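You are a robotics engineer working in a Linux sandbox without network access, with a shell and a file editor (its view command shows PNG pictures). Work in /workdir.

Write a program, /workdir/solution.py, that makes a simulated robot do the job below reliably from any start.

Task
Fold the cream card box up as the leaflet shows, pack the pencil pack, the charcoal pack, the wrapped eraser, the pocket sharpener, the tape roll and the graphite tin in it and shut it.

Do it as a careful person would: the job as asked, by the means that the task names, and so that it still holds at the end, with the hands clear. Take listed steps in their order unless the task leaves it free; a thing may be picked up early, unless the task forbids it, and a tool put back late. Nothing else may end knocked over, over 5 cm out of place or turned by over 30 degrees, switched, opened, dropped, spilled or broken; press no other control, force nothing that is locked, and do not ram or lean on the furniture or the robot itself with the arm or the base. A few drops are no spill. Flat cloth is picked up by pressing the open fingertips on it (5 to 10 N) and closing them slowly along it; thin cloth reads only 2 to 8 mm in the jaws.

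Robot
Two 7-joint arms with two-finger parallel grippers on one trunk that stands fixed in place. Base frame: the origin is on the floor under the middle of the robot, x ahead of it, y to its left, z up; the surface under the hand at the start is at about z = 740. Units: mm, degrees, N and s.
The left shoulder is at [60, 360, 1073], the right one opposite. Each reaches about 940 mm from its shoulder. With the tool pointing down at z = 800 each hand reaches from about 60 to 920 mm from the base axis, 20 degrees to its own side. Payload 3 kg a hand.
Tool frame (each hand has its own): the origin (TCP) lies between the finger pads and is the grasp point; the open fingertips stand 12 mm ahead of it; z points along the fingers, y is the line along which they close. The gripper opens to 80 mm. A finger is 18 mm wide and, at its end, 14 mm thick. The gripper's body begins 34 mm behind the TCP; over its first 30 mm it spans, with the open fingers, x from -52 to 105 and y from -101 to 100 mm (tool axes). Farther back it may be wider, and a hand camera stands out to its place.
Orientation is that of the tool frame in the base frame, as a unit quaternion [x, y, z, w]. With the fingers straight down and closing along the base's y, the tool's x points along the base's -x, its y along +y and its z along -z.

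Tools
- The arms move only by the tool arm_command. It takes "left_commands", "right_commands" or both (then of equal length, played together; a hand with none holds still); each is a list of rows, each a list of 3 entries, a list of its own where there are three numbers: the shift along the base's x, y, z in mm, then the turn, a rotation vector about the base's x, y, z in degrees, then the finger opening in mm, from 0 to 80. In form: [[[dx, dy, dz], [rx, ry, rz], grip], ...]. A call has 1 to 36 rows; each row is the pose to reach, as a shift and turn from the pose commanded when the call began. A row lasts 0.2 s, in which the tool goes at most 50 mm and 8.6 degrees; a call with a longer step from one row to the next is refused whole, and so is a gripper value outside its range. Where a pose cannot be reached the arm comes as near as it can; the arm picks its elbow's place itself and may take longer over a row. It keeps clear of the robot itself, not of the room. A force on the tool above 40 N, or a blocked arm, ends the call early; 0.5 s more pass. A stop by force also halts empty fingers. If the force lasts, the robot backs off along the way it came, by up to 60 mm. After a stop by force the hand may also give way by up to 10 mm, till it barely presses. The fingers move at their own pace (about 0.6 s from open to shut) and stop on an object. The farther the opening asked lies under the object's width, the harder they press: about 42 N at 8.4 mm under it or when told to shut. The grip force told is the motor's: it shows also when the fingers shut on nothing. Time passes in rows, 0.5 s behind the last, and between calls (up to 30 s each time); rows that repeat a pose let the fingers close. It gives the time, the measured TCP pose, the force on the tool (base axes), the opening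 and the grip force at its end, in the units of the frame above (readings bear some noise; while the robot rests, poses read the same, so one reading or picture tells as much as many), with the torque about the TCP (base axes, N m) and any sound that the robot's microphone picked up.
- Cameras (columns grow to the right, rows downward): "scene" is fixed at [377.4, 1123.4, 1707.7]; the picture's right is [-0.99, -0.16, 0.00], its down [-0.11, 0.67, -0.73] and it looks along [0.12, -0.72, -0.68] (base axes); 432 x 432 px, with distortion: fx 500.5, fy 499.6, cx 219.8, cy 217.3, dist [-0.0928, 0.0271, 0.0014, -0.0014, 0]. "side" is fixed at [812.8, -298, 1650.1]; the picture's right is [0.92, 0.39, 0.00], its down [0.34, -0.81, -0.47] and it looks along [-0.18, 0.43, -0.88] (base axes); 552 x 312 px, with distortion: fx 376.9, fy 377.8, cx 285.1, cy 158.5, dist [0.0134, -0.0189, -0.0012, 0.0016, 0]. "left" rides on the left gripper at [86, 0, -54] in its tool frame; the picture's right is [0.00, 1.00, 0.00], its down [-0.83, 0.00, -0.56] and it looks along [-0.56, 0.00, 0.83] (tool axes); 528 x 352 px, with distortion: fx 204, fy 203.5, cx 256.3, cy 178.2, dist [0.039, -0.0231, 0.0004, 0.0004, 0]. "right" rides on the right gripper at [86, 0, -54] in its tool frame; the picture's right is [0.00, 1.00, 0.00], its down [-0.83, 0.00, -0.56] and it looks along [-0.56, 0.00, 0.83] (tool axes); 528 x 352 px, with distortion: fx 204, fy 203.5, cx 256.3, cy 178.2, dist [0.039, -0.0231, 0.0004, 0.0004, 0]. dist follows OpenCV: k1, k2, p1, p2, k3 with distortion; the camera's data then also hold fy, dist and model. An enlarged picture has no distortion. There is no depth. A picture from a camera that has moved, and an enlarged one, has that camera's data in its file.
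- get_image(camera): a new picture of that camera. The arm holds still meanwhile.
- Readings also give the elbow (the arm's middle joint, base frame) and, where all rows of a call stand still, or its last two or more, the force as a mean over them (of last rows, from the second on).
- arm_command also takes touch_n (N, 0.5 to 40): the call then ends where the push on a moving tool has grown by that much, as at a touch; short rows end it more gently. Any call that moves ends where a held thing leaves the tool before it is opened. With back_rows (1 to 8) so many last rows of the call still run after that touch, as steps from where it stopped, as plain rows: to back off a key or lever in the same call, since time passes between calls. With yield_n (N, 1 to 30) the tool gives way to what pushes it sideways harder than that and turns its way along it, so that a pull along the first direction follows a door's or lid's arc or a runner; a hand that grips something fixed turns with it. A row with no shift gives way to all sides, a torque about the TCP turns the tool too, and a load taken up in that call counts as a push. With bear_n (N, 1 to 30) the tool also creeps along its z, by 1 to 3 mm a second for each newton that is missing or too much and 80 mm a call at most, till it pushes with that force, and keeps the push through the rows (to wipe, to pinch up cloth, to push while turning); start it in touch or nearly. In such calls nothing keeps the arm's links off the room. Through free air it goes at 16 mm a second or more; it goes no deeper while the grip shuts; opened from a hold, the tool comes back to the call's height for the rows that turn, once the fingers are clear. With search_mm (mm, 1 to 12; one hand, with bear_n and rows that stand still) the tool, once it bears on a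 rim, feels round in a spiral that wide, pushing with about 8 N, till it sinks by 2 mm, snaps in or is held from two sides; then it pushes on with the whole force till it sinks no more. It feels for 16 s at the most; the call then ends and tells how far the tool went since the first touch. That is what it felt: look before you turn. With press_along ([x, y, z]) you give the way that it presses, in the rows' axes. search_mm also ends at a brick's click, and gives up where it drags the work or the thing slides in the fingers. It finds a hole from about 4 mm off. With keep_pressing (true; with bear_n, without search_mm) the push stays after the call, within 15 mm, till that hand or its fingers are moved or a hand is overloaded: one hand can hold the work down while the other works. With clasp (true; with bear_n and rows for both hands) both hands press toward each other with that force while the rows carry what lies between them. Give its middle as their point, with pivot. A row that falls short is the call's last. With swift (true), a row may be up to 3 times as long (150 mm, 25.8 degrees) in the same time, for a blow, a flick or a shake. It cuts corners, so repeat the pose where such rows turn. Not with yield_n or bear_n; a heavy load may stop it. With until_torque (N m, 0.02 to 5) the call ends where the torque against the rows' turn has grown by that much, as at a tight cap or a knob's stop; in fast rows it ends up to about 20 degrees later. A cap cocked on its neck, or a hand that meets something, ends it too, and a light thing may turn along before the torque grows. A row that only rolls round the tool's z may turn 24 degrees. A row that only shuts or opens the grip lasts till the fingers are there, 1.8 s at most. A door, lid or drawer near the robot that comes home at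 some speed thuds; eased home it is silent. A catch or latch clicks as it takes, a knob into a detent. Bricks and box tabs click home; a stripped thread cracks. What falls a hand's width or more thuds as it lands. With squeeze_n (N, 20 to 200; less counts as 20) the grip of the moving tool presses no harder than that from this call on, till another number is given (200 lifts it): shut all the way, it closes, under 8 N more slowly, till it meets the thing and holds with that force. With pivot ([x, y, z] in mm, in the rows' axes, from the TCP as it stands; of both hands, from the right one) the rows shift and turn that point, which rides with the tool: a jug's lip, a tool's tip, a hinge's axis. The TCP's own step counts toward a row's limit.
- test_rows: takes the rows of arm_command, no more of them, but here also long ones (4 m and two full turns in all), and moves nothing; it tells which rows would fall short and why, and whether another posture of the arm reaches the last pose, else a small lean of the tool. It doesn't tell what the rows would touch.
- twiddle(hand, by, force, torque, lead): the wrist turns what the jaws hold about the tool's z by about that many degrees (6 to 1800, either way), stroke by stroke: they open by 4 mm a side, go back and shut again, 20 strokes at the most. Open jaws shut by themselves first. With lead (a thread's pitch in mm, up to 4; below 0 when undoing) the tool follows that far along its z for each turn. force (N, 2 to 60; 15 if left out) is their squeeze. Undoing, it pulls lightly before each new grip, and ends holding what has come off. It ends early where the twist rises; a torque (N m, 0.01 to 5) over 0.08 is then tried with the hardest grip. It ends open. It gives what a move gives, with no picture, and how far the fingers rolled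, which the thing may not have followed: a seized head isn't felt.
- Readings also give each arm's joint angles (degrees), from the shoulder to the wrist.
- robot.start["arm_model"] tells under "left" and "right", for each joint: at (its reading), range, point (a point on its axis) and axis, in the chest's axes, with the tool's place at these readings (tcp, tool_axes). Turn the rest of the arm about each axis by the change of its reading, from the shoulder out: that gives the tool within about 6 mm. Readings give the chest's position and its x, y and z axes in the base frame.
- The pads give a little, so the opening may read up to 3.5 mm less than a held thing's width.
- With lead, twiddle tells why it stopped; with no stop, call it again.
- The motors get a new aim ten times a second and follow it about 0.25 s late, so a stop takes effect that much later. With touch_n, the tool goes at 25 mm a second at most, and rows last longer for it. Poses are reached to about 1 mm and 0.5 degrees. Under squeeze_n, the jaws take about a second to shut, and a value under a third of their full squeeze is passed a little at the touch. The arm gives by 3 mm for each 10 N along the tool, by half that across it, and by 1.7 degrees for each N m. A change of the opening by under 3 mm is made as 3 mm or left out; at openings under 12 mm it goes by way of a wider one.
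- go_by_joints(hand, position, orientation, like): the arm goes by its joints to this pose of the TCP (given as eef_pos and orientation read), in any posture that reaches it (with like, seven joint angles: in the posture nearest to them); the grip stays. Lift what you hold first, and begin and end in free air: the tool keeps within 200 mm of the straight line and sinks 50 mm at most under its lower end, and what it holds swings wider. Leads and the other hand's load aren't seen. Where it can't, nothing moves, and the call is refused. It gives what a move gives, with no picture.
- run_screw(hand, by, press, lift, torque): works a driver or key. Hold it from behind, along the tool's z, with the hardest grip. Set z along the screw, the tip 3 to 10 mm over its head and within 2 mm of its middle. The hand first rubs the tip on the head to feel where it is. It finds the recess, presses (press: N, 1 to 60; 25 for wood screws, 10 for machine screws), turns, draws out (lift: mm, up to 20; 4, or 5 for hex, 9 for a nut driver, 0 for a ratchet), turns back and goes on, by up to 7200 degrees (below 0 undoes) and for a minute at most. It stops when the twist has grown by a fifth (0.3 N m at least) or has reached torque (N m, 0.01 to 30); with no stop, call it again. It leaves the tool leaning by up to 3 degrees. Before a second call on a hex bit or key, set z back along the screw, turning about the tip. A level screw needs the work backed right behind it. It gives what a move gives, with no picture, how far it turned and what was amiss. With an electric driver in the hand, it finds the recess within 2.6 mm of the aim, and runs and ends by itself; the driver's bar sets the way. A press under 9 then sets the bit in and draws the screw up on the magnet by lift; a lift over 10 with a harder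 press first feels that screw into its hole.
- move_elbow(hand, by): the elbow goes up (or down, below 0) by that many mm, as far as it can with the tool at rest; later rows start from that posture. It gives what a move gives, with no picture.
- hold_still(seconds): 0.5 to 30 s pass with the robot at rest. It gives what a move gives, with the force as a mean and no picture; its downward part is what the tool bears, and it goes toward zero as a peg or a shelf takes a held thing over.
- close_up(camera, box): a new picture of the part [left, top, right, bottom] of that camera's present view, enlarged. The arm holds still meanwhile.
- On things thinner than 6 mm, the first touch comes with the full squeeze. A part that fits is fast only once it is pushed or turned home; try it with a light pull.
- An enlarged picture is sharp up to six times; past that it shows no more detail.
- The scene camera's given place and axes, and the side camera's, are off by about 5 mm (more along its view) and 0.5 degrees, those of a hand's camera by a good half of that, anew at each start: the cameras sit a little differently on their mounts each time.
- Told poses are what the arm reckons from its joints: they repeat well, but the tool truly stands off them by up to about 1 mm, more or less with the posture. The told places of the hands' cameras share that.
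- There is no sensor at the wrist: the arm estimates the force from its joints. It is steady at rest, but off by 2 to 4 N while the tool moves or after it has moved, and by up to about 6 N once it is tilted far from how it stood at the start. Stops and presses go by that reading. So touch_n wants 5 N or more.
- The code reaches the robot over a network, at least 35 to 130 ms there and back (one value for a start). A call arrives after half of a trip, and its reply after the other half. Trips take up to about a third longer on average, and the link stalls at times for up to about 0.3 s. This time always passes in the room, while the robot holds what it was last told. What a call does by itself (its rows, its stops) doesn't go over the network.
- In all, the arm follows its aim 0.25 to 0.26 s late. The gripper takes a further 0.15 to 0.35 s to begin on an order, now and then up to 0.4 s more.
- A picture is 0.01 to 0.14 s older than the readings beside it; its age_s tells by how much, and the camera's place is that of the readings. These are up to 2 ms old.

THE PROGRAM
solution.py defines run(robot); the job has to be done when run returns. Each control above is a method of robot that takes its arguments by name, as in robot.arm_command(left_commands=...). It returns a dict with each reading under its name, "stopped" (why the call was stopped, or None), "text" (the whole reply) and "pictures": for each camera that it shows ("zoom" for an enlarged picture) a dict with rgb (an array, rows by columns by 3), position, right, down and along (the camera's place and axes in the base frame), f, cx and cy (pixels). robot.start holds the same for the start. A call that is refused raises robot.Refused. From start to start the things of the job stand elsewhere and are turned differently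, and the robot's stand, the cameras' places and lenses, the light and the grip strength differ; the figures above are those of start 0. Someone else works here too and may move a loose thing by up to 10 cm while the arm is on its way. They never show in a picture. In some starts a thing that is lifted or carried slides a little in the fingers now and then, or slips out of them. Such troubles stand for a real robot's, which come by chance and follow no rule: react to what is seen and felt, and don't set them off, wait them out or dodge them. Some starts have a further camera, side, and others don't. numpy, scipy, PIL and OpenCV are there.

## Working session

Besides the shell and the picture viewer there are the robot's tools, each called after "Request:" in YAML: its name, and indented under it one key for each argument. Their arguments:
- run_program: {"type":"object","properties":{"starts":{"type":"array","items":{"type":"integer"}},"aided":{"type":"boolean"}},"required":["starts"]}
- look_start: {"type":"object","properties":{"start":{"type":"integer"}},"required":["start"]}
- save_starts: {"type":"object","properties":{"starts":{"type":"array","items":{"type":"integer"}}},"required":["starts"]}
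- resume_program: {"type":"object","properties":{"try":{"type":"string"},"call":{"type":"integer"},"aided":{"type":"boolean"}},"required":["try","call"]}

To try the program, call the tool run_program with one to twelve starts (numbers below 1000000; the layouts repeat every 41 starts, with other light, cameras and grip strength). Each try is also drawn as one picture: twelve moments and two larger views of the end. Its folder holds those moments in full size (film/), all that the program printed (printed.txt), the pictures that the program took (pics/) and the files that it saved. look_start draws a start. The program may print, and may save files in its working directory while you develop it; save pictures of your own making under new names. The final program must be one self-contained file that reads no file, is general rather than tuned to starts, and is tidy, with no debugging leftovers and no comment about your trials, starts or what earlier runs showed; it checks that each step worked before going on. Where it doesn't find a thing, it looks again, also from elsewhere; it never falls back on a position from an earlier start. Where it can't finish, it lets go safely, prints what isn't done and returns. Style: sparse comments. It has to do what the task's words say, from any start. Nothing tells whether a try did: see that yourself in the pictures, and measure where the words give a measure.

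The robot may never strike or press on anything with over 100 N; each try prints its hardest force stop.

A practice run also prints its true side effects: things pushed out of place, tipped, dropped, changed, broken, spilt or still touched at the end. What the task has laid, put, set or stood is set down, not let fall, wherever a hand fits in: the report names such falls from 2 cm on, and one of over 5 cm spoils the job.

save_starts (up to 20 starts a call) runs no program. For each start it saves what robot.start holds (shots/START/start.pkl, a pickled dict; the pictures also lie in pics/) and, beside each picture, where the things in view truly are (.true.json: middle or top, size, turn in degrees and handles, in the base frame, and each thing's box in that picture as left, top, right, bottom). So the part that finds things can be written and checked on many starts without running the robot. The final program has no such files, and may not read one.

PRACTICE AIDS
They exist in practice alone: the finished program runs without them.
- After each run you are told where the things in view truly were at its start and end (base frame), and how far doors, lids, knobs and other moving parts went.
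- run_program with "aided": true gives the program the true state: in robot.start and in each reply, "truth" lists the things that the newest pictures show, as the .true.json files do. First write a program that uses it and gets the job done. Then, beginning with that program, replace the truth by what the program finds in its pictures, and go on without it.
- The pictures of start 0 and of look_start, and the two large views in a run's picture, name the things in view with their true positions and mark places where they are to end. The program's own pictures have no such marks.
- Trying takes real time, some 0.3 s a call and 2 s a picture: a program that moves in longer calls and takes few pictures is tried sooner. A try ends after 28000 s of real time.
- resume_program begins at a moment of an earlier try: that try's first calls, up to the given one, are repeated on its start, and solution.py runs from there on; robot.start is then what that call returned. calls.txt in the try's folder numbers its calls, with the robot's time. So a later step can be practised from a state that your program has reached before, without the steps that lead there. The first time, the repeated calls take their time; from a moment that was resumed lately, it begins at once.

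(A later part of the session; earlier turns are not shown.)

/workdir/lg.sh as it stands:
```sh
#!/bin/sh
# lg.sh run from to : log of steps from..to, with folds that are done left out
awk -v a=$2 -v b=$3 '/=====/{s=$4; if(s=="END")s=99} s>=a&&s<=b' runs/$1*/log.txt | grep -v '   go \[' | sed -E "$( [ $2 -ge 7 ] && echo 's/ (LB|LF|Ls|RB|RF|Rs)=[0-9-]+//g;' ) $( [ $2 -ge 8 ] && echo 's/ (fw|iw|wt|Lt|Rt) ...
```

```bash
cd /workdir && grep -m7 "spot\|surround" runs/067_start80/log.txt | cut -c1-130; ./lg.sh 067_start80 8 8 150 | grep -v "stage\|look \[" | awk 'NR<14 || (NR>60 && NR%3==0) || /TROUBLE|gripped|down|covered|>>/' | cut -c1-140 | head -70; ./lg.sh 067_start80 12 12 150
```

```text
 14    23   spot wrapped eraser [ 575.8 -350.   745.   138.6] 0.84 err [-1.2  2.   0. ] -0 tilt 0
 14    23   spot pocket sharpener [ 504.3 -287.3  745.   139.2] 0.89 err [0.3 1.7 0. ] 0 tilt 0
 14    23   spot tape roll [ 617.6 -301.8  745.    26.9] 0.90 err [-1.4  1.2  0. ] 68 tilt 0
 14    23   spot graphite tin [ 545.4 -239.5  745.    17.3] 0.90 err [-0.6  1.5  0. ] 58 tilt 0
 14    23   spot pencil pack [ 460.8 -412.2  745.   138.6] 0.84 err [0.8 0.8 0. ] -0 tilt 0
 14    23   spot charcoal pack [ 509.4 -372.4  745.   139.2] 0.89 err [1.4 0.6 0. ] 0 tilt 0
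 14    23 surround [ 524.2 -338.4  138.6] [115.4 140.2] 327.0 [522.0, -342.0, 746.0]
232 447 ===== 8 pack the pencil pack (real 855 cpu 48)
238 458 spot pencil pack [462 -413.8 745 139] 0.97 err [2 -0.8 0] -0 tilt 0
240 461 spot pencil pack [461.9 -413.6 745 139.1] 0.96 err [1.9 -0.6 0] 0 tilt 0
242 467 gripped L[-187.5 292.4 300.1][-0.7 -1.1 0.7]80 R[115.4 -612.5 10.8][-0.8 -0.7 0.5]27 box[1.6 -1.1]-0.0/0
246 479 >> arm_command stopped in row 2 (right hand): the force on the tool changed by as much as was asked; the commanded pose now lies on 
246 479 down L[-187.7 292.3 300.2][0 0.3 0.9]80 R[0.2 41.7 62.8][0.3 -0.5 -0.2]26 box[-10.9 133.6]-0.0/0
249 483 >> arm_command stopped in row 7 (right hand): the force on the tool changed by as much as was asked; the commanded pose now lies on 
249 483 down L[-187.7 292.3 300.3][-0.9 1 0.6]80 R[0.4 36.4 51][1.6 0.8 1.3]26 box[-10.9 133.6]-0.0/0
252 487 >> arm_command stopped in row 4 (right hand): the force on the tool changed by as much as was asked; the commanded pose now lies on 
252 487 down L[-187.7 292.3 300.3][-0.8 0.3 0.9]80 R[0 31.5 50.8][0.3 -0.7 0.5]26 box[-11.2 134.6]-0.0/0
257 490 covered 0.0 err [30.8 145.8 2.6] -0 tilt 0
257 490 spot pencil pack [528.4 238.6 740 164.3] 0.86 err [2.4 1.6 0] 0 tilt 0
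257 490 settle 80.0 [520 200 -15]
286 537 gripped L[-186.5 300.2 300.3][-3.1 0.9 -1]80 R[11 -92.1 5.6][-1.3 -0.1 -0.4]36 box[1.3 -5.2]0.3/0
289 545 down L[-186.5 300.2 300.2][-1.5 -0.8 -1.5]80 R[-0 41 6][1.4 0.6 -0.9]36 box[-10.5 128.5]0.3/1
294 549 covered 0.0 err [25.8 132.1 2.6] -0 tilt 0
326 598 gripped L[-182.7 303 300.3][-2.6 -1.4 -0.7]80 R[10 -92.1 5.9][1 0.4 1]36 box[0.9 -4.6]-0.3/0
329 606 down L[-182.7 303 300.3][-3.4 -0.6 -1.7]80 R[-0.4 41.4 6.3][0.4 0.5 -1]36 box[-9.2 128.2]-0.3/0
334 609 covered 0.0 err [25.9 131.8 2.6] 0 tilt 0
366 659 gripped L[-184.7 302.9 300.3][0.1 1.9 -0.7]80 R[10.7 -92.3 5.8][1.1 0.5 0.5]36 box[0.3 -5]1.0/0
369 667 down L[-184.7 302.9 300.3][-2.1 1.2 -2.4]80 R[-0.7 41.1 6.4][0.3 -0.7 -0.9]36 box[-9.6 129]-0.0/0
374 670 covered 0.0 err [25.8 131.9 2.6] -0 tilt 0
374 670 !! TROUBLE the pencil pack is not in the box
414 733 gripped L[-185.5 302.5 300][-5.3 0.8 -2]80 R[11.8 -92.5 6.3][0.3 0.1 1.9]36 box[1.7 -5.7]0.2/0
417 741 down L[-185.5 302.5 299.9][-2 1.7 0.3]80 R[-0.4 41.1 6.4][0.5 0 0.7]36 box[-10.6 127.7]0.2/1
422 744 covered 0.0 err [25.8 131.4 2.6] -0 tilt 0
454 795 gripped L[-183.3 302.7 299.9][-1.4 1.1 0.4]80 R[12.8 -92.6 6.1][0.9 -0.2 1.3]36 box[1.8 -5.6]-0.2/0
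457 803 down L[-183.3 302.7 299.9][-2 0.4 0.3]80 R[0 41.1 6.1][0.5 0 0.6]36 box[-11 128.6]-0.2/0
462 806 covered 0.0 err [23.6 132 2.6] -0 tilt 0
462 806 settle 80.0 [520 200 -15]
485 838 spot pencil pack [507.1 108.4 740 163.6] 0.53 err [0.1 1.4 0] -1 tilt 0
494 855 gripped L[-184.5 302.5 299.9][-1.9 -0.9 -1.1]80 R[12.3 -92.8 5.7][1.1 -1.1 1.7]36 box[1.7 -5.2]0.0/0
497 863 down L[-184.5 302.5 299.9][-1.1 -2.2 -1.6]80 R[-0.4 41 6.3][0.2 -0 -0.1]36 box[-10.3 128.3]0.0/0
502 867 covered 0.0 err [24.8 131.4 2.6] -0 tilt 0
502 867 spot pencil pack [530 236.3 740 164.4] 0.87 err [1 0.3 0] -1 tilt 0
510 884 slid L[-184.7 303 299.9][-3.7 1.6 0.3]80 R[0.1 -73.6 25.2][0.2 1.6 -0.3]9 box[0 0]0.0/0
525 899 !! TROUBLE the pencil pack is not in the box
525 899 L[-183.4 301.9 299.9][-1.9 2.2 0.4]80 R[19.7 3.1 240.3][0.2 -0.5 -0.4]45 box[1.5 -1.4]-0.2/0
540 921 spot pencil pack [506.8 108 740 165] 0.94 err [0.8 1 0] -0 tilt 0
541 923 >> arm_command stopped in row 6 (right hand): the force on the tool changed by as much as was asked; the commanded pose now lies on 
541 923 L[-182.6 301.4 299.9][-1.5 -0.3 -1.6]80 R[11.2 -93.4 17.4][1.2 -1.1 0.6]35 box[1.7 -9.4]-0.2/0
550 932 >> arm_command stopped in row 3 (right hand): the force on the tool passed its limit at 43 N (the readings are from after the stop);
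557 938 spot pencil pack [505.3 100.5 740 164.6] 0.97 err [2.3 1.5 0] -0 tilt 0
560 943 >> arm_command stopped in row 3 (right hand): the force on the tool passed its limit at 43 N (the readings are from after the stop);
560 943 not taken
569 951 spot pencil pack [504.9 100.7 740 164.9] 0.97 err [1.9 1.7 0] -0 tilt 0
570 953 >> arm_command stopped in row 3 (right hand): the force on the tool changed by as much as was asked; the commanded pose now lies on 
570 953 L[-183.8 305.8 300][0.2 0.8 -0.5]80 R[13.8 -91.6 49.5][1 -1.9 4.8]40 box[2.5 1.6]0.1/0
580 963 >> arm_command stopped in row 3 (right hand): the force on the tool passed its limit at 42 N (the readings are from after the stop);
587 969 spot pencil pack [505.8 100.5 740 164.6] 0.96 err [2.8 1.5 0] -0 tilt 0
590 974 >> arm_command stopped in row 3 (right hand): the force on the tool changed by as much as was asked; the commanded pose now lies on 
590 974 not taken
599 982 spot pencil pack [504.9 100.3 740 164.7] 0.98 err [1.9 1.3 0] -0 tilt 0
600 984 >> arm_command stopped in row 3 (right hand): the force on the tool passed its limit at 44 N (the readings are from after the stop);
600 984 L[-185.8 299.5 299.9][-0.5 0.6 0.9]80 R[12.2 -98 49.1][0.8 -1.8 5.4]40 box[2.2 1.7]0.1/0
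602 987 !! TROUBLE the pencil pack is not in the box
610 998 over [523.1 203.6 -14.9] [605.2 1074] | box[1 -0.3]-0.1/0
618 1011 >> arm_command stopped in row 3 (right hand): the force on the tool changed by as much as was asked; the commanded pose now lies on
625 1017 spot pencil pack [505.8 100.2 740 164.6] 0.96 err [2.8 1.2 0] -0 tilt 0
628 1022 >> arm_command stopped in row 3 (right hand): the force on the tool changed by as much as was asked; the commanded pose now lies on
628 1022 not taken
637 1031 spot pencil pack [504.5 100.5 740 164.7] 0.97 err [1.5 1.5 0] -0 tilt 0
639 1036 gripped L[-187 294.2 299.9][0 1.5 0.1]80 R[7.9 -109.5 6.4][-0.3 -0.5 1.1]27 box[1.1 12.4]-0.0/0
642 1044 down L[-187 294.2 299.9][-2.1 0.5 -0.6]80 R[-0.2 41.5 9.5][-0.2 -1.8 4.7]27 box[2 12.7]-0.0/0
647 1048 covered 0.49 err [3.9 12.6 -0.4] 0 tilt 0
699 1141 ===== 12 pack the tape roll (real 1976 cpu 118)
699 1141 stage 13 [-9 19 15 125 -8 37 -37]
703 1146 look [528.6 220.8 -14.7] [260.2 373] | box[1.5 -0.5]-0.3/0
704 1146 spot tape roll [617.8 -301.9 745 32.9] 0.97 err [-1.2 1.1 0] 74 tilt 0
706 1150 spot tape roll [617.2 -302.6 745 33.9] 0.98 err [-1.8 0.4 0] 75 tilt 0
708 1155 gripped L[-186.5 281.8 299.9][-0.3 0.3 0.4]80 R[219 -483.2 10.7][0 -1.2 0.3]46 box[1.5 -0.5]-0.3/0
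711 1166 >> arm_command stopped in row 11 (right hand): the force on the tool changed by as much as was asked; the commanded pose now lies on the row'
711 1166 down L[-186.6 281.8 299.9][-1.9 -1 -1.6]80 R[-38.2 0.9 24.9][0.4 -1.1 0.8]46 box[1.3 0.5]-0.3/0
714 1170 >> arm_command stopped in row 5 (right hand): the force on the tool changed by as much as was asked; the commanded pose now lies on the row's
714 1170 down L[-186.5 281.8 299.9][-1.1 0.1 -1.5]80 R[-33 -0.1 22.5][-0.4 -0.5 0.7]46 box[2 1.7]-0.3/0
717 1174 >> arm_command stopped in row 6 (right hand): the force on the tool changed by as much as was asked; the commanded pose now lies on the row's
717 1174 down L[-186.5 281.8 299.8][-1.1 1 -1.1]80 R[-28.2 1 16.2][0.7 -1.4 0.4]46 box[2.7 3]-0.3/0
721 1177 look [530.4 223.9 -14.9] [317.8 481] | box[1.8 -0.4]-0.1/0
722 1177 covered 0.6 err [-8.3 4.6 -0.4] 0 tilt 27
722 1177 spot tape roll [501.4 233.3 742.6 12.2] 0.82 err [-0.6 4.3 -0.4] 27 tilt 27
```

```bash
cd /workdir && ./lg.sh 067_start61 1 1 150 | head -14; ./lg.sh 067_start62 12 12 140 | grep -v "stage\|look \["; ./lg.sh 067_start63 11 11 140| grep -v "stage\|look \["; ./lg.sh 067_start74 7 7 150 | sed -n '7,20p'; grep -h "END" runs/067_start*/log.txt | grep -o "real [0-9]*" | tr '\n' ' '
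```

```text
 14 22 ===== 1 fold side 1 (real 71 cpu 12)
 14 22 shove [-50 0 0] [550.4 139.9 -3.1] 7.6
 14 22 stage 29 [3 47 15 78 -13 57 18]
 19 39 look [601.4 136.6 -3.1] [251.3 351] | box[-0.4 0.3]0.1/0 
 21 43 >> arm_command stopped in row 9 (left hand): the force on the tool passed its limit at 40 N (the readings are from after the stop); the command
 21 43 !! TROUBLE a move was stopped (stopped in row 9 (left hand): the force on the tool passed its limit at 40 N (the readings are from after the st
 21 43 L[168.8 50.7 0.5][-5.2 1.8 9.7]80 R[-145.5 -475.4 310.2][0.7 -1.2 -0.7]80 box[-0.4 0.3]0.1/0 
 30 53 over [599.9 137.1 -3.2] [751.5 1099] | box[1.1 -0.1]0.2/0 
 30 53 shove [-50 0 0] [550 139.9 -3.2] 7.6
 30 53 stage 29 [3 46 15 79 -13 57 18]
 35 72 look [601.7 136.5 -3.1] [254.5 350] | box[-0.7 0.5]0.1/0 
 47 88 over [550 141.9 -4.1] [747.4 1109] | box[1 0.2]0.1/0 
 47 88 stage 9 [-15 -1 45 153 -2 25 -63] [-3 67 60 77 -26 61 -125]
 52 100 look [549.5 140.8 -4] [246.8 391] | box[1.4 1.3]0.0/0 
283 512 ===== 12 pack the tape roll (real 952 cpu 51)
288 518 spot tape roll [487.8 -410.7 745 17.4] 0.98 err [-1.2 -0.7 0] 18 tilt 0
290 521 spot tape roll [487.7 -411 745 24.5] 0.99 err [-1.3 -1 0] 26 tilt 0
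292 526 gripped L[-177.8 302.1 300.2][-0 0.3 1.1]80 R[121.2 -602.9 11][1.4 2.5 1.2]46 box[0.9 -0.3]0.2/0
293 528 >> arm_command stopped in row 6 (right hand): the held thing left the tool; the commanded pose is now the measured one
293 528 not taken
293 528 L[-178 302.3 300.2][-0.4 -0.2 1.1]80 R[107.3 -553.2 40.8][3.2 1.3 0]27 box[0.9 -0.3]0.2/0
294 529 >> arm_command stopped in row 7 (right hand): the force on the tool changed by as much as was asked; the commanded pose now lies on 
301 535 spot tape roll [482 -384.4 745 1.7] 0.96 err [-1 -0.4 0] 4 tilt 0
306 539 spot tape roll [481.9 -384 745 32.6] 0.98 err [-1.1 0 0] 35 tilt 0
308 541 spot tape roll [482 -384.6 745 32.2] 0.99 err [-1 -0.6 0] 34 tilt 0
310 546 gripped L[-177.9 301.9 300.2][0.3 -1.1 1.3]80 R[109.9 -579.1 11][2.3 2.8 3]45 box[1 -0.4]0.3/0
313 558 down L[-178 301.9 300.3][-0.4 -0.9 0.5]80 R[-37.5 0.1 8.8][1.7 0.1 4.8]45 box[1 -0.4]0.3/0
318 562 covered 0.92 err [1.2 -0.9 -0.4] 1 tilt 0
309 588 ===== 11 pack the pocket sharpener (real 1067 cpu 71)
314 594 spot pocket sharpener [514.5 -295.4 745 -0.8] 0.96 err [-0.5 0.6 0] 1 tilt 0
316 597 spot pocket sharpener [514.3 -295.2 745 0.6] 0.90 err [-0.7 0.8 0] 3 tilt 0
318 602 gripped L[-189.2 294.9 299.8][1 0.4 0.4]80 R[124.5 -486.1 11.4][-2.1 -0.1 1.6]40 box[-1.1 -1.5]-0.5/0
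319 607 >> arm_command stopped in row 22 (right hand): the held thing left the tool; the commanded pose is now the measured one
319 607 not taken
319 607 L[-189.2 294.9 299.8][0.4 1.2 2.2]80 R[67.9 -197.2 51.3][-1.1 -0.7 -0.2]34 box[-1.1 -1.5]-0.5/0
327 617 spot pocket sharpener [535.5 -44.5 740 -0.8] 0.66 err [-0.5 2.5 0] 8 tilt 0
332 622 spot pocket sharpener [535 -46.2 740 172.3] 0.95 err [-1 0.8 0] 1 tilt 0
334 624 spot pocket sharpener [534.6 -45.3 740 173.1] 0.91 err [-1.4 1.7 0] 2 tilt 0
336 630 gripped L[-189.4 294.9 299.8][0.6 0.3 1.8]80 R[77.5 -236.9 6.4][-2 -1.2 0.9]40 box[-1 -1.4]-0.5/0
339 639 down L[-189.4 294.9 299.8][0.4 0.3 1.4]80 R[38 -35.9 9.5][-2.2 -1 6]40 box[-1 -1.4]-0.5/0
344 642 covered 0.98 err [0.2 0.5 -0.4] 1 tilt 0
205 394 look [518.1 240.8 -28.1] [268.2 420] | box[-0.2 0.1]0.1/0
205 394 stage 6 [36 25 15 115 -9 38 -95] [-59 6 60 149 -14 22 -15]
210 402 look [518.6 239.6 -28.1] [323.6 526] | box[-1.2 1]0.1/0
214 408 press L[-45.5 84.1 4.4][-2.5 3.7 29.4]79 R[-1.6 -141.6 133.1][0.8 -0.4 -0.4]80 box[-1.2 1]0.1/0
215 408 look [518.6 239.6 -28.2] [107.5 156] | box[-1.2 1]0.2/0
219 416 pre L[-45.4 84 4.4][-3.2 3.4 27.9]79 R[-0.1 -134.6 1.9][0.1 -11.5 5.5]80 box[-1.2 1]0.1/0
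221 424 lifted L[-45.3 84.1 4.4][-3.2 3.6 28.1]79 R[0.2 -84.5 83.7][0.6 -5.3 2.3]80 box[-0.3 1.4]0.1/0 fw=48 iw=11 wt=15
223 428 look [519.4 239.8 -28.2] fw=23 [94 126] [5.8 11] | box[-0.9 0.8]0.2/0 fw=21 wt=4
227 438 raised L[-45.3 83.9 4.3][-2.5 3 27.8]79 R[29.8 -109.1 86.7][2 -2.7 2.7]50 box[0.2 0.5]0.1/0 fw=88 iw=6 wt=11
228 446 rolled L[-45.3 83.8 4.3][-2.5 2.6 28.1]79 R[29.2 -63.6 11.7][-0.9 1.9 4.3]28 box[0.2 0.5]0.1/0 fw=90 iw=54 wt=98
230 448 >> arm_command stopped in row 3 (left hand): the force on the tool passed its limit at 40 N (the readings are from after the stop); the comman
230 448 z9 L[-44.9 83.6 5.1][0.9 -0.6 1]80 R[29.9 -65.2 12][1.7 -2.6 2.7]20 box[0.1 2.8]0.1/0 fw=89 iw=78 wt=86
231 450 z12 L[-45.2 83.6 5][-0.3 -1.6 0.8]80 R[29.4 -73.2 11.4][-0.2 -0.9 3.8]9 box[-0.7 0.1]0.1/0 fw=90 iw=110 wt=70
235 456 d3 L[-45.1 183.1 117][-0.9 -0.9 -1.1]80 R[29.6 -72.5 11.3][-0.6 -3.7 10.1]9 box[0.2 0.5]0.1/0 fw=90 iw=110 wt=71
real 1911 real 1949 real 1872 real 2038 real 1902 real 1867 real 1863 real 1878 real 1878 real 1823 real 2781 
```

```bash
cd /workdir; wc -l prog/*; cat prog/g_steps.py
```

```text
  210 prog/a_geo.py
  219 prog/b_see.py
  150 prog/c_find.py
  246 prog/d_arm.py
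  183 prog/e_paths.py
  310 prog/f_job.py
  438 prog/g_steps.py
   15 prog/h_run.py
 1771 total


# ---------------------------------------------------------------- the job

class Job(Cell):
    def fold(self, name):
        return self.box.folds.get(name, 0)

    def expect(self, folds):
        self.box = self.box.folded(folds)
        self.unsure.update(folds)

    def verify(self, limits):
        """Look at these folds and see that they lie within their (least, most)."""
        self.look(*limits)
        for name, (least, most) in limits.items():
            if not least <= self.fold(name) <= most:
                raise Trouble(f'the {name} stands at {self.fold(name):.0f} degrees')
        self.unsure.clear()

    def lift(self, hand, edge, rotation, preloads, top):
        """Bend a flat panel up with a finger's pad, pressing harder each time that the pad slips off."""
        def pad(radius, z):
            return edge.pad(radius, z, rotation)

        length = edge.length
        self.expect({edge.panel: 21})
        for preload in preloads:
            self.lower({hand: pad(length + 8, 12)})
            idle = self.force(hand)
            self.move({hand: [pad(length + 6, 2), pad(length + 3, -1)]}, speed=4, wait=2)
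            radius = length - preload / 3.2
            for _ in range(3):
                self.move({hand: pad(radius, -1)}, speed=2, wait=2)
                push = (self.force(hand) - idle) @ edge.outward
                if push > preload - 1.5:
                    break
                radius -= (preload - push) / 2.5
            st('pre')  #D
            self.move({hand: [pad((radius - k / 7) * cos(top * k / 10), (radius + 1) * sin(top * k / 10) - 1)
                              for k in range(1, 11)]}, speed=4, wait=8)
            st('lifted')  #D
            held = (self.force(hand) - idle) @ edge.outward > 5
            height = length * sin(top)
            self.move({hand: [pad(length * cos(top / 2) + 2, height * .75), pad(length + 8, height * .7),
                              pad(length + 10, height + 30)]}, speed=10)
            if held or self.glance(edge.panel)[1].folds[edge.panel] > 14:
                return
        raise Trouble('the pad slipped off the edge')

    def side_options(self, m):
        return [side_paths(m, worker, self.fold(SIDE[-m] + ' side') > 45) for worker in HANDS]

    def side_to_do(self):
        """The side to fold next: one that is begun, else the one with more room."""
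        return max((m for m in SIDE if self.fold(SIDE[m] + ' side') < SIDE_REST[0]),
                   key=lambda m: (self.fold(SIDE[m] + ' side') > 10, self.best_plan(self.side_options(m), self.box)[0]),
                   default=None)

    def fold_side(self, count):
        if sum(self.fold(name + ' side') >= SIDE_REST[0] for name in SIDE.values()) >= count:
            return
        for _ in range(3):
            options = self.side_options(-1) + self.side_options(1)
            if max(self.box.folds.values(), default=0) < 10 and self.best_plan(options, self.box)[0] < 6:
                self.shove(options)
        m = self.side_to_do()
        name = SIDE[m] + ' side'
        if count > 1:
            self.settle([self.side_options(m)], LID_AWAY)
        paths = self.stage(*self.side_options(m))
        holder, worker = sorted(paths, key=lambda hand: len(paths[hand]))
        (_, pad_rotation, _), _, over, *push = paths[worker]
        push, crease = push[:len(SIDE_PUSH)], push[len(SIDE_PUSH):]
        self.press(holder, paths[holder][0], 29, (7 * m, 0))
        if self.fold(name) < 14:
            self.lift(worker, side_edge(m), pad_rotation, (15, 17, 19), 46)
        self.move({worker: [over, shifted(push[0], 4 * m, 0, 28)]})
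        self.move({worker: push[0]}, speed=8, wait=1)
        self.move({worker: push}, speed=5, wait=1)
        st('over')  #D
        for pose in crease:
            self.move({worker: shifted(pose, *self.pose(worker)[0] - self.tip(worker))}, speed=3, wait=1)
            if norm(self.force(worker)) > 30:
                break
        self.expect({name: 90, SIDE[m] + ' front ear': -33, SIDE[m] + ' back ear': -33})
        self.move({worker: self.pose(worker)}, wait=20)
        st('held')  #D
        self.move({worker: push[:9:-1] + [shifted(push[9], 14 * m, 0, 40)]}, speed=8)
        self.rise()
        self.verify({name: SIDE_REST, SIDE[m] + ' front ear': (-70, 20), SIDE[m] + ' back ear': (-70, 20)})

    def wall_phases(self, ears):
        return [[ear_paths(*ear)] for ear in ears] + [[front_paths()]]

    def fold_ear(self, m, e):
        name = f'{SIDE[m]} {END[e]} ear'
        if EAR_REST[0] <= self.fold(name) <= EAR_REST[1]:
            return
        self.settle(self.wall_phases(EARS[EARS.index((m, e)):]), LID_LEFT)
        paths = self.stage(ear_paths(m, e))
        holder, worker = sorted(paths, key=lambda hand: len(paths[hand]))
        at = as_chosen(partial(ear_pose, m, e), ear_pose(m, e, -30, 40), paths[worker][0])
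        self.press(holder, paths[holder][0], 22)
        angle = max(self.fold(name), -35)
        self.move({worker: shifted(at(angle, 40), z=60)})
        self.move({worker: at(angle, 40)}, speed=14)
        self.pinch({worker: 0}, 0.5, 8)
        self.expect({name: 86})
        self.move({worker: [at(a, 0) for a in np.linspace(angle, 152, 24)[1:]]}, spin=8.5, wait=15)
        st('ear')  #D
        self.move({worker: [at(a, 0) for a in (135, 120, 105, 88)]}, spin=8.5, wait=1)
        self.grip({worker: 30})
        self.rise()
        self.verify({name: EAR_REST})

    def curl_front(self):
        """Raise the front wall with the back of a finger and roll the inner wall over it."""
        if self.fold('wall top') + self.fold('inner wall') > 70:
            up, over = front_track(FRONT_AGAIN), front_track(FRONT_ROLL[7:])
        else:
            up, over = front_track(FRONT_RAISE), front_track(FRONT_ROLL)
        if self.fold('front wall') < 16:
            self.lift('right', FRONT_EDGE, FRONT_EDGE.rotation, (12, 12, 13, 14), 60)
        self.move({'right': up[0]}, speed=25)
        self.lower({'right': up[1]}, wait=0)
        self.expect({'front wall': 52, 'wall top': 56, 'inner wall': 40})
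        self.move({'right': up[2:]}, speed=8)
        st('raised')  #D
        self.move({'right': over}, speed=5, wait=3)
        st('rolled')  #D

    def snap_front(self):
        """Pinch the inner wall against the front wall and work upward till its tabs get past the base."""
        for _ in range(4):
            for z in range(9, 22, 3):
                self.move({'right': front_track([(72.5, z, 0)])}, speed=3, wait=4, may_stop=True)
                st(f'z{z}')  #D
                if self.width('right') < 2:
                    self.expect({'front wall': 21, 'wall top': 7, 'inner wall': 0})
                    raise Trouble('the finger went past the front wall')
                if 6 < self.width('right') <= 11:
                    return self.expect({'front wall': 90, 'wall top': 80, 'inner wall': 100})
            self.move({'right': front_track([(53, 18, 28), FRONT_ROLL[-1]])}, speed=3, wait=3, may_stop=True)
        raise Trouble('the inner wall did not go home')

    def roll_front(self):
        self.settle(self.wall_phases([]), LID_LEFT)
        if self.fold('front wall') < 80:
            self.press('left', self.stage(front_paths())['left'][0], 28, (0, -6))
            self.curl_front()
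            self.move({'left': shifted(self.pose('left'), z=4)}, speed=3)
            self.snap_front()
            self.move({'left': shifted(self.pose('left'), z=12)}, speed=4)
            self.move({'left': [shifted(self.pose('left'), z=42), shifted(self.pose('left'), 0, 100, 100)]})
        else:
            self.lower({'right': self.stage({'right': either_way([front_grip(30)])})['right'][0]})
            self.pinch({'right': 0}, 6, 14)
        astride = self.tip('right'), self.pose('right')[1], 0
        self.move({'right': astride}, wait=6, squeeze_n=20)
        for depth in (3, 6, 9, 12, 15, 17, 19):
            if self.clicks > 1 or self.force('right')[2] > 31:
                break
            self.move({'right': shifted(astride, z=-depth)}, speed=2, wait=3)
            st(f'd{depth}')  #D
        self.move({'right': shifted(astride, z=-3)}, speed=3, wait=1)
        self.grip({'right': 30}, squeeze_n=200)
        self.rise()
        self.verify({'front wall': (80, 100)})
        if not self.clicks:
            raise Trouble('the tabs did not click')

    def find(self, good):
        """Look for a thing where it was last seen, then all over the table."""
        near = self.places[good][:2]
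        for x, y, z in [(*near, 960), (*self.box.place[:2], 980), (520, -60, 1070), (480, -380, 1070), (700, -200, 1040)]:
            if self.spot(good, self.lookout('right', (np.clip(x + 20, 400, 700), np.clip(y, -400, 200), z), 180), near):
                return
        raise Trouble(f'the {good.name} was not found')

    def inside(self, good):
        points = self.box.local(good.points(self.places[good]))
        return (abs(points[:, :2] - (0, 1.7)) < (92, 62)).all()

    def laid(self, good):
        """The place that a thing has at its spot in the box."""
        return vec(*self.box.world(good.spot + (0, 0, CARD)), self.box.place[2])

    def finger_room(self, good, pose):
        """How far the open fingers stay from the other things and from the box's walls."""
        across = np.outer((-1, 1), pose[2] / 2 + vec(0, 7, 14.3)).ravel()
        fingers = corners((-9, 0, 9), across, [0]) @ pose[1].T + pose[0]
        walls = abs((abs(fingers[:, :2] - (0, -39)) - (101, 34)).max(1)) if pose[0][1] < -5 else abs(abs(fingers[:, 0]) - 101)
        return min([walls.min() - 6] + [other.apart(there, self.box.world(fingers)).min() for other, there in self.places.items()
                                        if other is not good and there[2] + other.size[2] > self.places[good][2] + 3])

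    def grasp(self, good):
        """The pose astride a thing that leaves the fingers most room."""
        place = self.places[good]
        yaws = self.surround.tray.place[2] + vec(90, 0, 45, 135) if good.round else [place[3] + good.grip]
        return max((self.from_base(place[:3] + (0, 0, GRIP_DEPTH), tool(yaw), good.width + spare)
                    for spare in (17, 12, 7) for yaw in yaws), key=lambda pose: min(self.finger_room(good, pose), 3))

    def aim_at(self, good, planned):
        """The grasp of a thing as it lies now; None if it is no longer near the planned one."""
        if not self.spot(good, [self.view('right')], self.places[good][:2]):
            return self.find(good)
        pick, = min(either_way([self.grasp(good)]), key=lambda path: norm(path[0][1] - planned[1]).sum())
        if norm(pick[0][:2] - planned[0][:2]) < 25 and norm(rotvec(pick[1] @ planned[1].T)) < 25:
            return pick

    def take(self, good):
        """Pick a thing up and carry it over its spot. Returns the pose that lays it down, or None."""
        self.settle([[carry_paths(self.grasp(other), other)] for other in GOODS[GOODS.index(good):]], LID_LEFT)
        pick, *_, end = self.stage(carry_paths(self.grasp(good), good))['right']
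        pick = self.aim_at(good, pick)
        if pick:
            self.move({'right': shifted(pick, z=28)}, speed=15, wait=1)
            pick = self.aim_at(good, pick)
        if not pick:
            return None
        self.move({'right': [shifted(pick, z=28), pick]}, speed=5, wait=1, touch_n=7)
        if self.tip('right')[2] < pick[0][2] + 4:
            self.grip({'right': 0}, wait=6, squeeze_n=20)
            st('gripped')  #D
            self.loaded = self.width('right') > 12
        if self.loaded and self.move({'right': carry(pick, end)}, speed=20, wait=1, may_stop=True) and self.width('right') > 12:
            return end
        log('  not taken'); st()  #D
        self.let_go()

    def put(self, good, end):
        """Lower the thing till it rests; where it catches on something, try nearer the middle."""
        for inward in (0, 5, 10):
            pose = shifted(end, *-inward * np.sign(end[0]) * (1, 1, 0))
            self.move({'right': shifted(pose, z=self.pose('right')[0][2] - pose[0][2])}, speed=5)
            self.move({'right': [shifted(pose, z=z) for z in np.arange(4, -good.spot[2] - 4, -2)]}, speed=5, wait=1, touch_n=7)
            st('down')  #D
            if self.tip('right')[2] < end[0][2] + 10 or inward == 10 or self.width('right') < 12:
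                break
            self.move({'right': shifted(self.pose('right'), z=8)}, speed=5)
        self.places[good], self.loaded = self.laid(good), False
        self.grip({'right': min(80, self.width('right') + 8)}, squeeze_n=200)
        self.rise()
        self.look()
        view, laid = self.view('right'), self.laid(good)
        log('  covered', covered(good, view, self.woods['right'], laid).round(2), true_good(good, laid))  #D
        if covered(good, view, self.woods['right'], laid) < .6 and not self.spot(good, [view], laid[:2]):
            self.find(good)
        if norm(self.places[good][:2] - laid[:2]) < 25:
            self.places[good] = laid

    def pack(self, good):
        for attempt in range(7):
            astray = norm(self.places[good][:2] - self.laid(good)[:2]) > 12
            if self.inside(good) and (not astray or attempt > 3 or self.finger_room(good, self.grasp(good)) < 0):
                return
            end = self.take(good)
            if end:
                self.put(good, end)
        raise Trouble(f'the {good.name} is not in the box')

    def lid_phases(self):
        return [[lid_paths()], [flap_paths({'back wall': 39, **self.box.folds})]]

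    def raise_lid(self):
        if self.fold('back wall') > 30:
            return
        self.settle(self.lid_phases(), LID_LEFT)
        paths = self.stage(lid_paths())
        grip = as_chosen(front_grip, front_grip(30), paths['right'][0])
        self.lower({hand: path[0] for hand, path in paths.items()})
        self.pinch({'right': 0}, 6, 14)
        self.move({'right': grip(0, 9)}, spin=2, wait=2)
        self.move({'left': [scoop(7), scoop(12), scoop(20)]}, speed=8, wait=1)
        self.move({'right': grip(0)}, spin=2, wait=1)
        self.expect({'back wall': 39, 'lid': 1})
        self.move({'left': [scoop(a) for a in range(25, 98, 8)]}, speed=15, wait=15)
        st('lid up')  #D
        self.move({'left': [scoop(a) for a in range(89, 32, -8)] + [shifted(scoop(33), 0, 70, 10)]}, speed=20)
        self.grip({'right': 30})
        self.rise()
        self.verify({'back wall': (30, 60), 'lid': (-10, 20)})

    def crease_flap(self):
        if self.fold('flap') > 46:
            return
        self.settle(self.lid_phases()[1:], LID_LEFT)
        planned = flap_pose(self.box.folds, 60, 70)
        paths = self.stage(flap_paths(self.box.folds))
        folds, at = self.box.folds, as_chosen(flap_pose, planned, paths['left'][0])
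        self.lower({'right': paths['right'][0], 'left': at(folds, 60, 70)}, speed=14)
        self.pinch({'right': 0}, 6, 14)
        self.move({'left': at(folds, 60)}, speed=15)
        self.pinch({'left': 0}, .5, 8)
        self.expect({'flap': 56})
        self.move({'left': [at(f, 0) for f in flap_crease(folds)]}, speed=15, spin=7, wait=15)
        st('flap')  #D
        self.move({'left': [at({'back wall': 24 + (folds['back wall'] - 24) * u, 'lid': folds['lid'] * u, 'flap': 100 - 41 * u}, 0)
                            for u in np.linspace(0, 1, 8)[1:]]}, speed=15, spin=7, wait=1)
        self.grip({'left': 50, 'right': 30})
        self.move({'left': at(self.box.folds, 50, 80)}, speed=20)
        self.rise()
        self.verify({'back wall': (25, 60), 'flap': (46, 80)})

    def fork_phases(self, sides):
        return [[fork_paths({**self.box.folds, SIDE[-m] + ' wing': max(self.fold(SIDE[-m] + ' wing'), 78 + 18 * m)}, m)]
                for m in sides]

    def raise_wings(self):
        names = {hand: f'{hand} wing' for hand in HANDS}
        if all(self.fold(name) > 48 for name in names.values()):
            return
        self.settle([[wing_paths(self.box.folds)]] + self.fork_phases(SIDE), LID_AWAY)
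        self.stage(wing_paths(self.box.folds))
        at = {hand: partial(wing_pose, self.box.folds, m) for m, hand in SIDE.items()}
        angles = {hand: max(12, self.fold(names[hand])) for hand in HANDS}

        def swing(hand, angle, wait=1):
            self.move({hand: [at[hand](a, 0) for a in np.linspace(angles[hand], angle, 2 + int(abs(angle - angles[hand]) / 8))]},
                      spin=8.5, wait=wait)
            angles[hand] = angle

        self.move({hand: at[hand](20, 70, 90) for hand in HANDS}, speed=25)
        self.move({hand: [at[hand](angles[hand], 70, 80), at[hand](angles[hand], 70)] for hand in HANDS}, speed=15)
        self.pinch({hand: 0 for hand in HANDS}, .5, 8)
        for hand in ('right', 'left'):
            swing(OTHER[hand], min(angles[OTHER[hand]], 44))
            self.expect({names[hand]: 60})
            swing(hand, 108, wait=8)
            st('wing')  #D
        for hand in HANDS:
            swing(hand, 60)
        self.grip({hand: 46 for hand in HANDS})
        self.move({hand: [at[hand](60, 46, 70), at[hand](20, 70, 90)] for hand in HANDS}, speed=15)
        self.rise()
        self.verify({name: (48, WING_REST[1]) for name in names.values()})

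    def flatten_wing(self, m):
        """Come at a half folded wing with open fingers and squeeze it toward the lid, which the other hand holds."""
        worker, holder, name = SIDE[m], SIDE[-m], SIDE[m] + ' wing'
        if self.fold(name) >= WING_REST[0]:
            return
        self.raise_wings()
        self.settle(self.fork_phases([m]), LID_AWAY)
        self.stage(fork_paths(self.box.folds, m))
        at, (clear, hold) = partial(wing_pose, self.box.folds, m), fork_paths(self.box.folds, m)[holder][0]
        self.move({worker: at(20, 70, 90), holder: clear}, speed=20)
        self.move({holder: hold}, speed=12)
        self.pinch({holder: 0}, .5, 8)
        self.expect({name: 98})
        self.move({worker: [at(30, 46, 60), at(0, 46, 40, 4)]}, speed=15)
        self.move({worker: at(0, 46, -12, 4)}, speed=5, wait=1)
        st('d12')  #D
        self.move({worker: at(0, 26, -12, 11)}, speed=3, wait=3)
        self.move({worker: at(0, 26, -28, 11)}, speed=4, wait=1)
        st('d28')  #D
        self.grip({worker: 15})
        self.move({worker: at(0, 15, -28, 4)}, speed=3, wait=8)
        st('flat')  #D
        self.grip({worker: 30})
        self.move({worker: [at(0, 30, -15, 10), at(0, 30, 45, 10)]}, speed=8, wait=1)
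        st('out')  #D
        self.grip({holder: 50})
        self.move({worker: at(20, 70, 90), holder: clear}, speed=15)
        self.rise()
        self.verify({name: WING_REST})

    def bend_lid(self):
        """Push the lid over once, so that its crease keeps enough of a bend for the fingers to span it."""
        for m in SIDE:
            self.flatten_wing(m)
        if self.fold('lid') > 24 and self.fold('back wall') + self.fold('lid') > 72:
            return
        self.settle([[push_paths(self.box.folds)], [tuck_paths()]], LID_LEFT)
        push = self.stage(push_paths(self.box.folds))['left']
        self.lower({'left': push[0], 'right': STOPPER[0]}, speed=14)
        self.move({'left': push[1], 'right': STOPPER[1]}, speed=8, wait=1)
        self.expect({'back wall': 52, 'lid': 33})
        self.move({'left': push[2:-3]}, speed=10, wait=1)
        free = self.move({'left': push[-3:]}, speed=4, wait=8, touch_n=22)
        st('pushed')  #D
        self.move({'left': [shifted(push[-1], 0, y, z) for y, z in ((30, 20), (80, 40), (150, 50))]}, speed=12)
        self.move({'right': STOPPER[0]}, speed=12)
        self.rise()
        if not free:
            self.box = self.box.folded({f'{side} wing': 80 for side in HANDS})
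            raise Trouble('the wings did not go in')
        self.verify({'back wall': (35, 80), 'lid': (24, 70)})

    def shut(self):
        if self.fold('back wall') < 80 or self.fold('lid') < 84:
            self.bend_lid()
        self.settle([[tuck_paths()]], LID_LEFT)
        paths = self.stage(tuck_paths())
        at = as_chosen(claw, claw(50), paths['left'][0])
        self.lower({hand: path[0] for hand, path in paths.items()}, speed=14)
        self.move({'left': at(50, 135), 'right': STOPPER[1]}, speed=8, wait=1)
        self.expect({'back wall': 52, 'lid': 40})
        self.move({'left': at(50)}, speed=8, wait=1)
        st('c50')  #D
        self.move({'left': [at(a, -1) for a in (56, 62, 67)]}, speed=4, spin=3, wait=2)
        st('c67')  #D
        self.move({'right': [fingertip(-108, 46, 62), fingertip(-105, 90), fingertip(-90, 93)]}, speed=10)
        self.move({'right': [fingertip(*p) for p in ((-83, 92), (-74, 88), (-65, 85), (-56, 84))]}, speed=2.5, wait=2)
        st('tucked')  #D
        self.move({'left': [at(73, -1), at(79, -1)], 'right': [fingertip(-57, 75), fingertip(-57, 66)]},
                  speed=2.5, spin=1.5, wait=2)
        st('d79')  #D
        self.move({'right': fingertip(-90, 70)}, speed=5)
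        self.move({'left': [at(85, -1), at(92, -1)]}, speed=3, spin=2, wait=4)
        st('c92')  #D
        self.expect({'back wall': 88, 'lid': 92, 'flap': 88})
        self.move({'left': [at(90, 10, 10), at(90, 90, 100)], 'right': [fingertip(-110, 75), fingertip(-150, 110)]},
                  speed=15, wait=10)
        self.verify({'back wall': (80, 96), 'lid': (86, 102)})

    def steps(self):
        return [('find the box and the goods', self.survey),
                *[(f'fold side {count}', partial(self.fold_side, count)) for count in (1, 2)],
                *[(f'fold the {SIDE[m]} {END[e]} ear', partial(self.fold_ear, m, e)) for m, e in EARS],
                ('roll the front wall over', self.roll_front),
                *[(f'pack the {good.name}', partial(self.pack, good)) for good in GOODS],
                ('raise the lid', self.raise_lid), ('fold the flap', self.crease_flap), ('raise the wings', self.raise_wings),
                *[(f'fold the {SIDE[m]} wing in', partial(self.flatten_wing, m)) for m in SIDE],
                ('bend the lid', self.bend_lid), ('shut the lid', self.shut)]

    def persist(self, step, tries=4):
        for self.attempt in range(tries):
            try:
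                if self.attempt and self.surround:
                    self.let_go()
                    self.look_over()
                return step()
            except Trouble as trouble:
                log('!! TROUBLE', trouble); st()  #D
                if self.attempt == tries - 1:
                    raise
```

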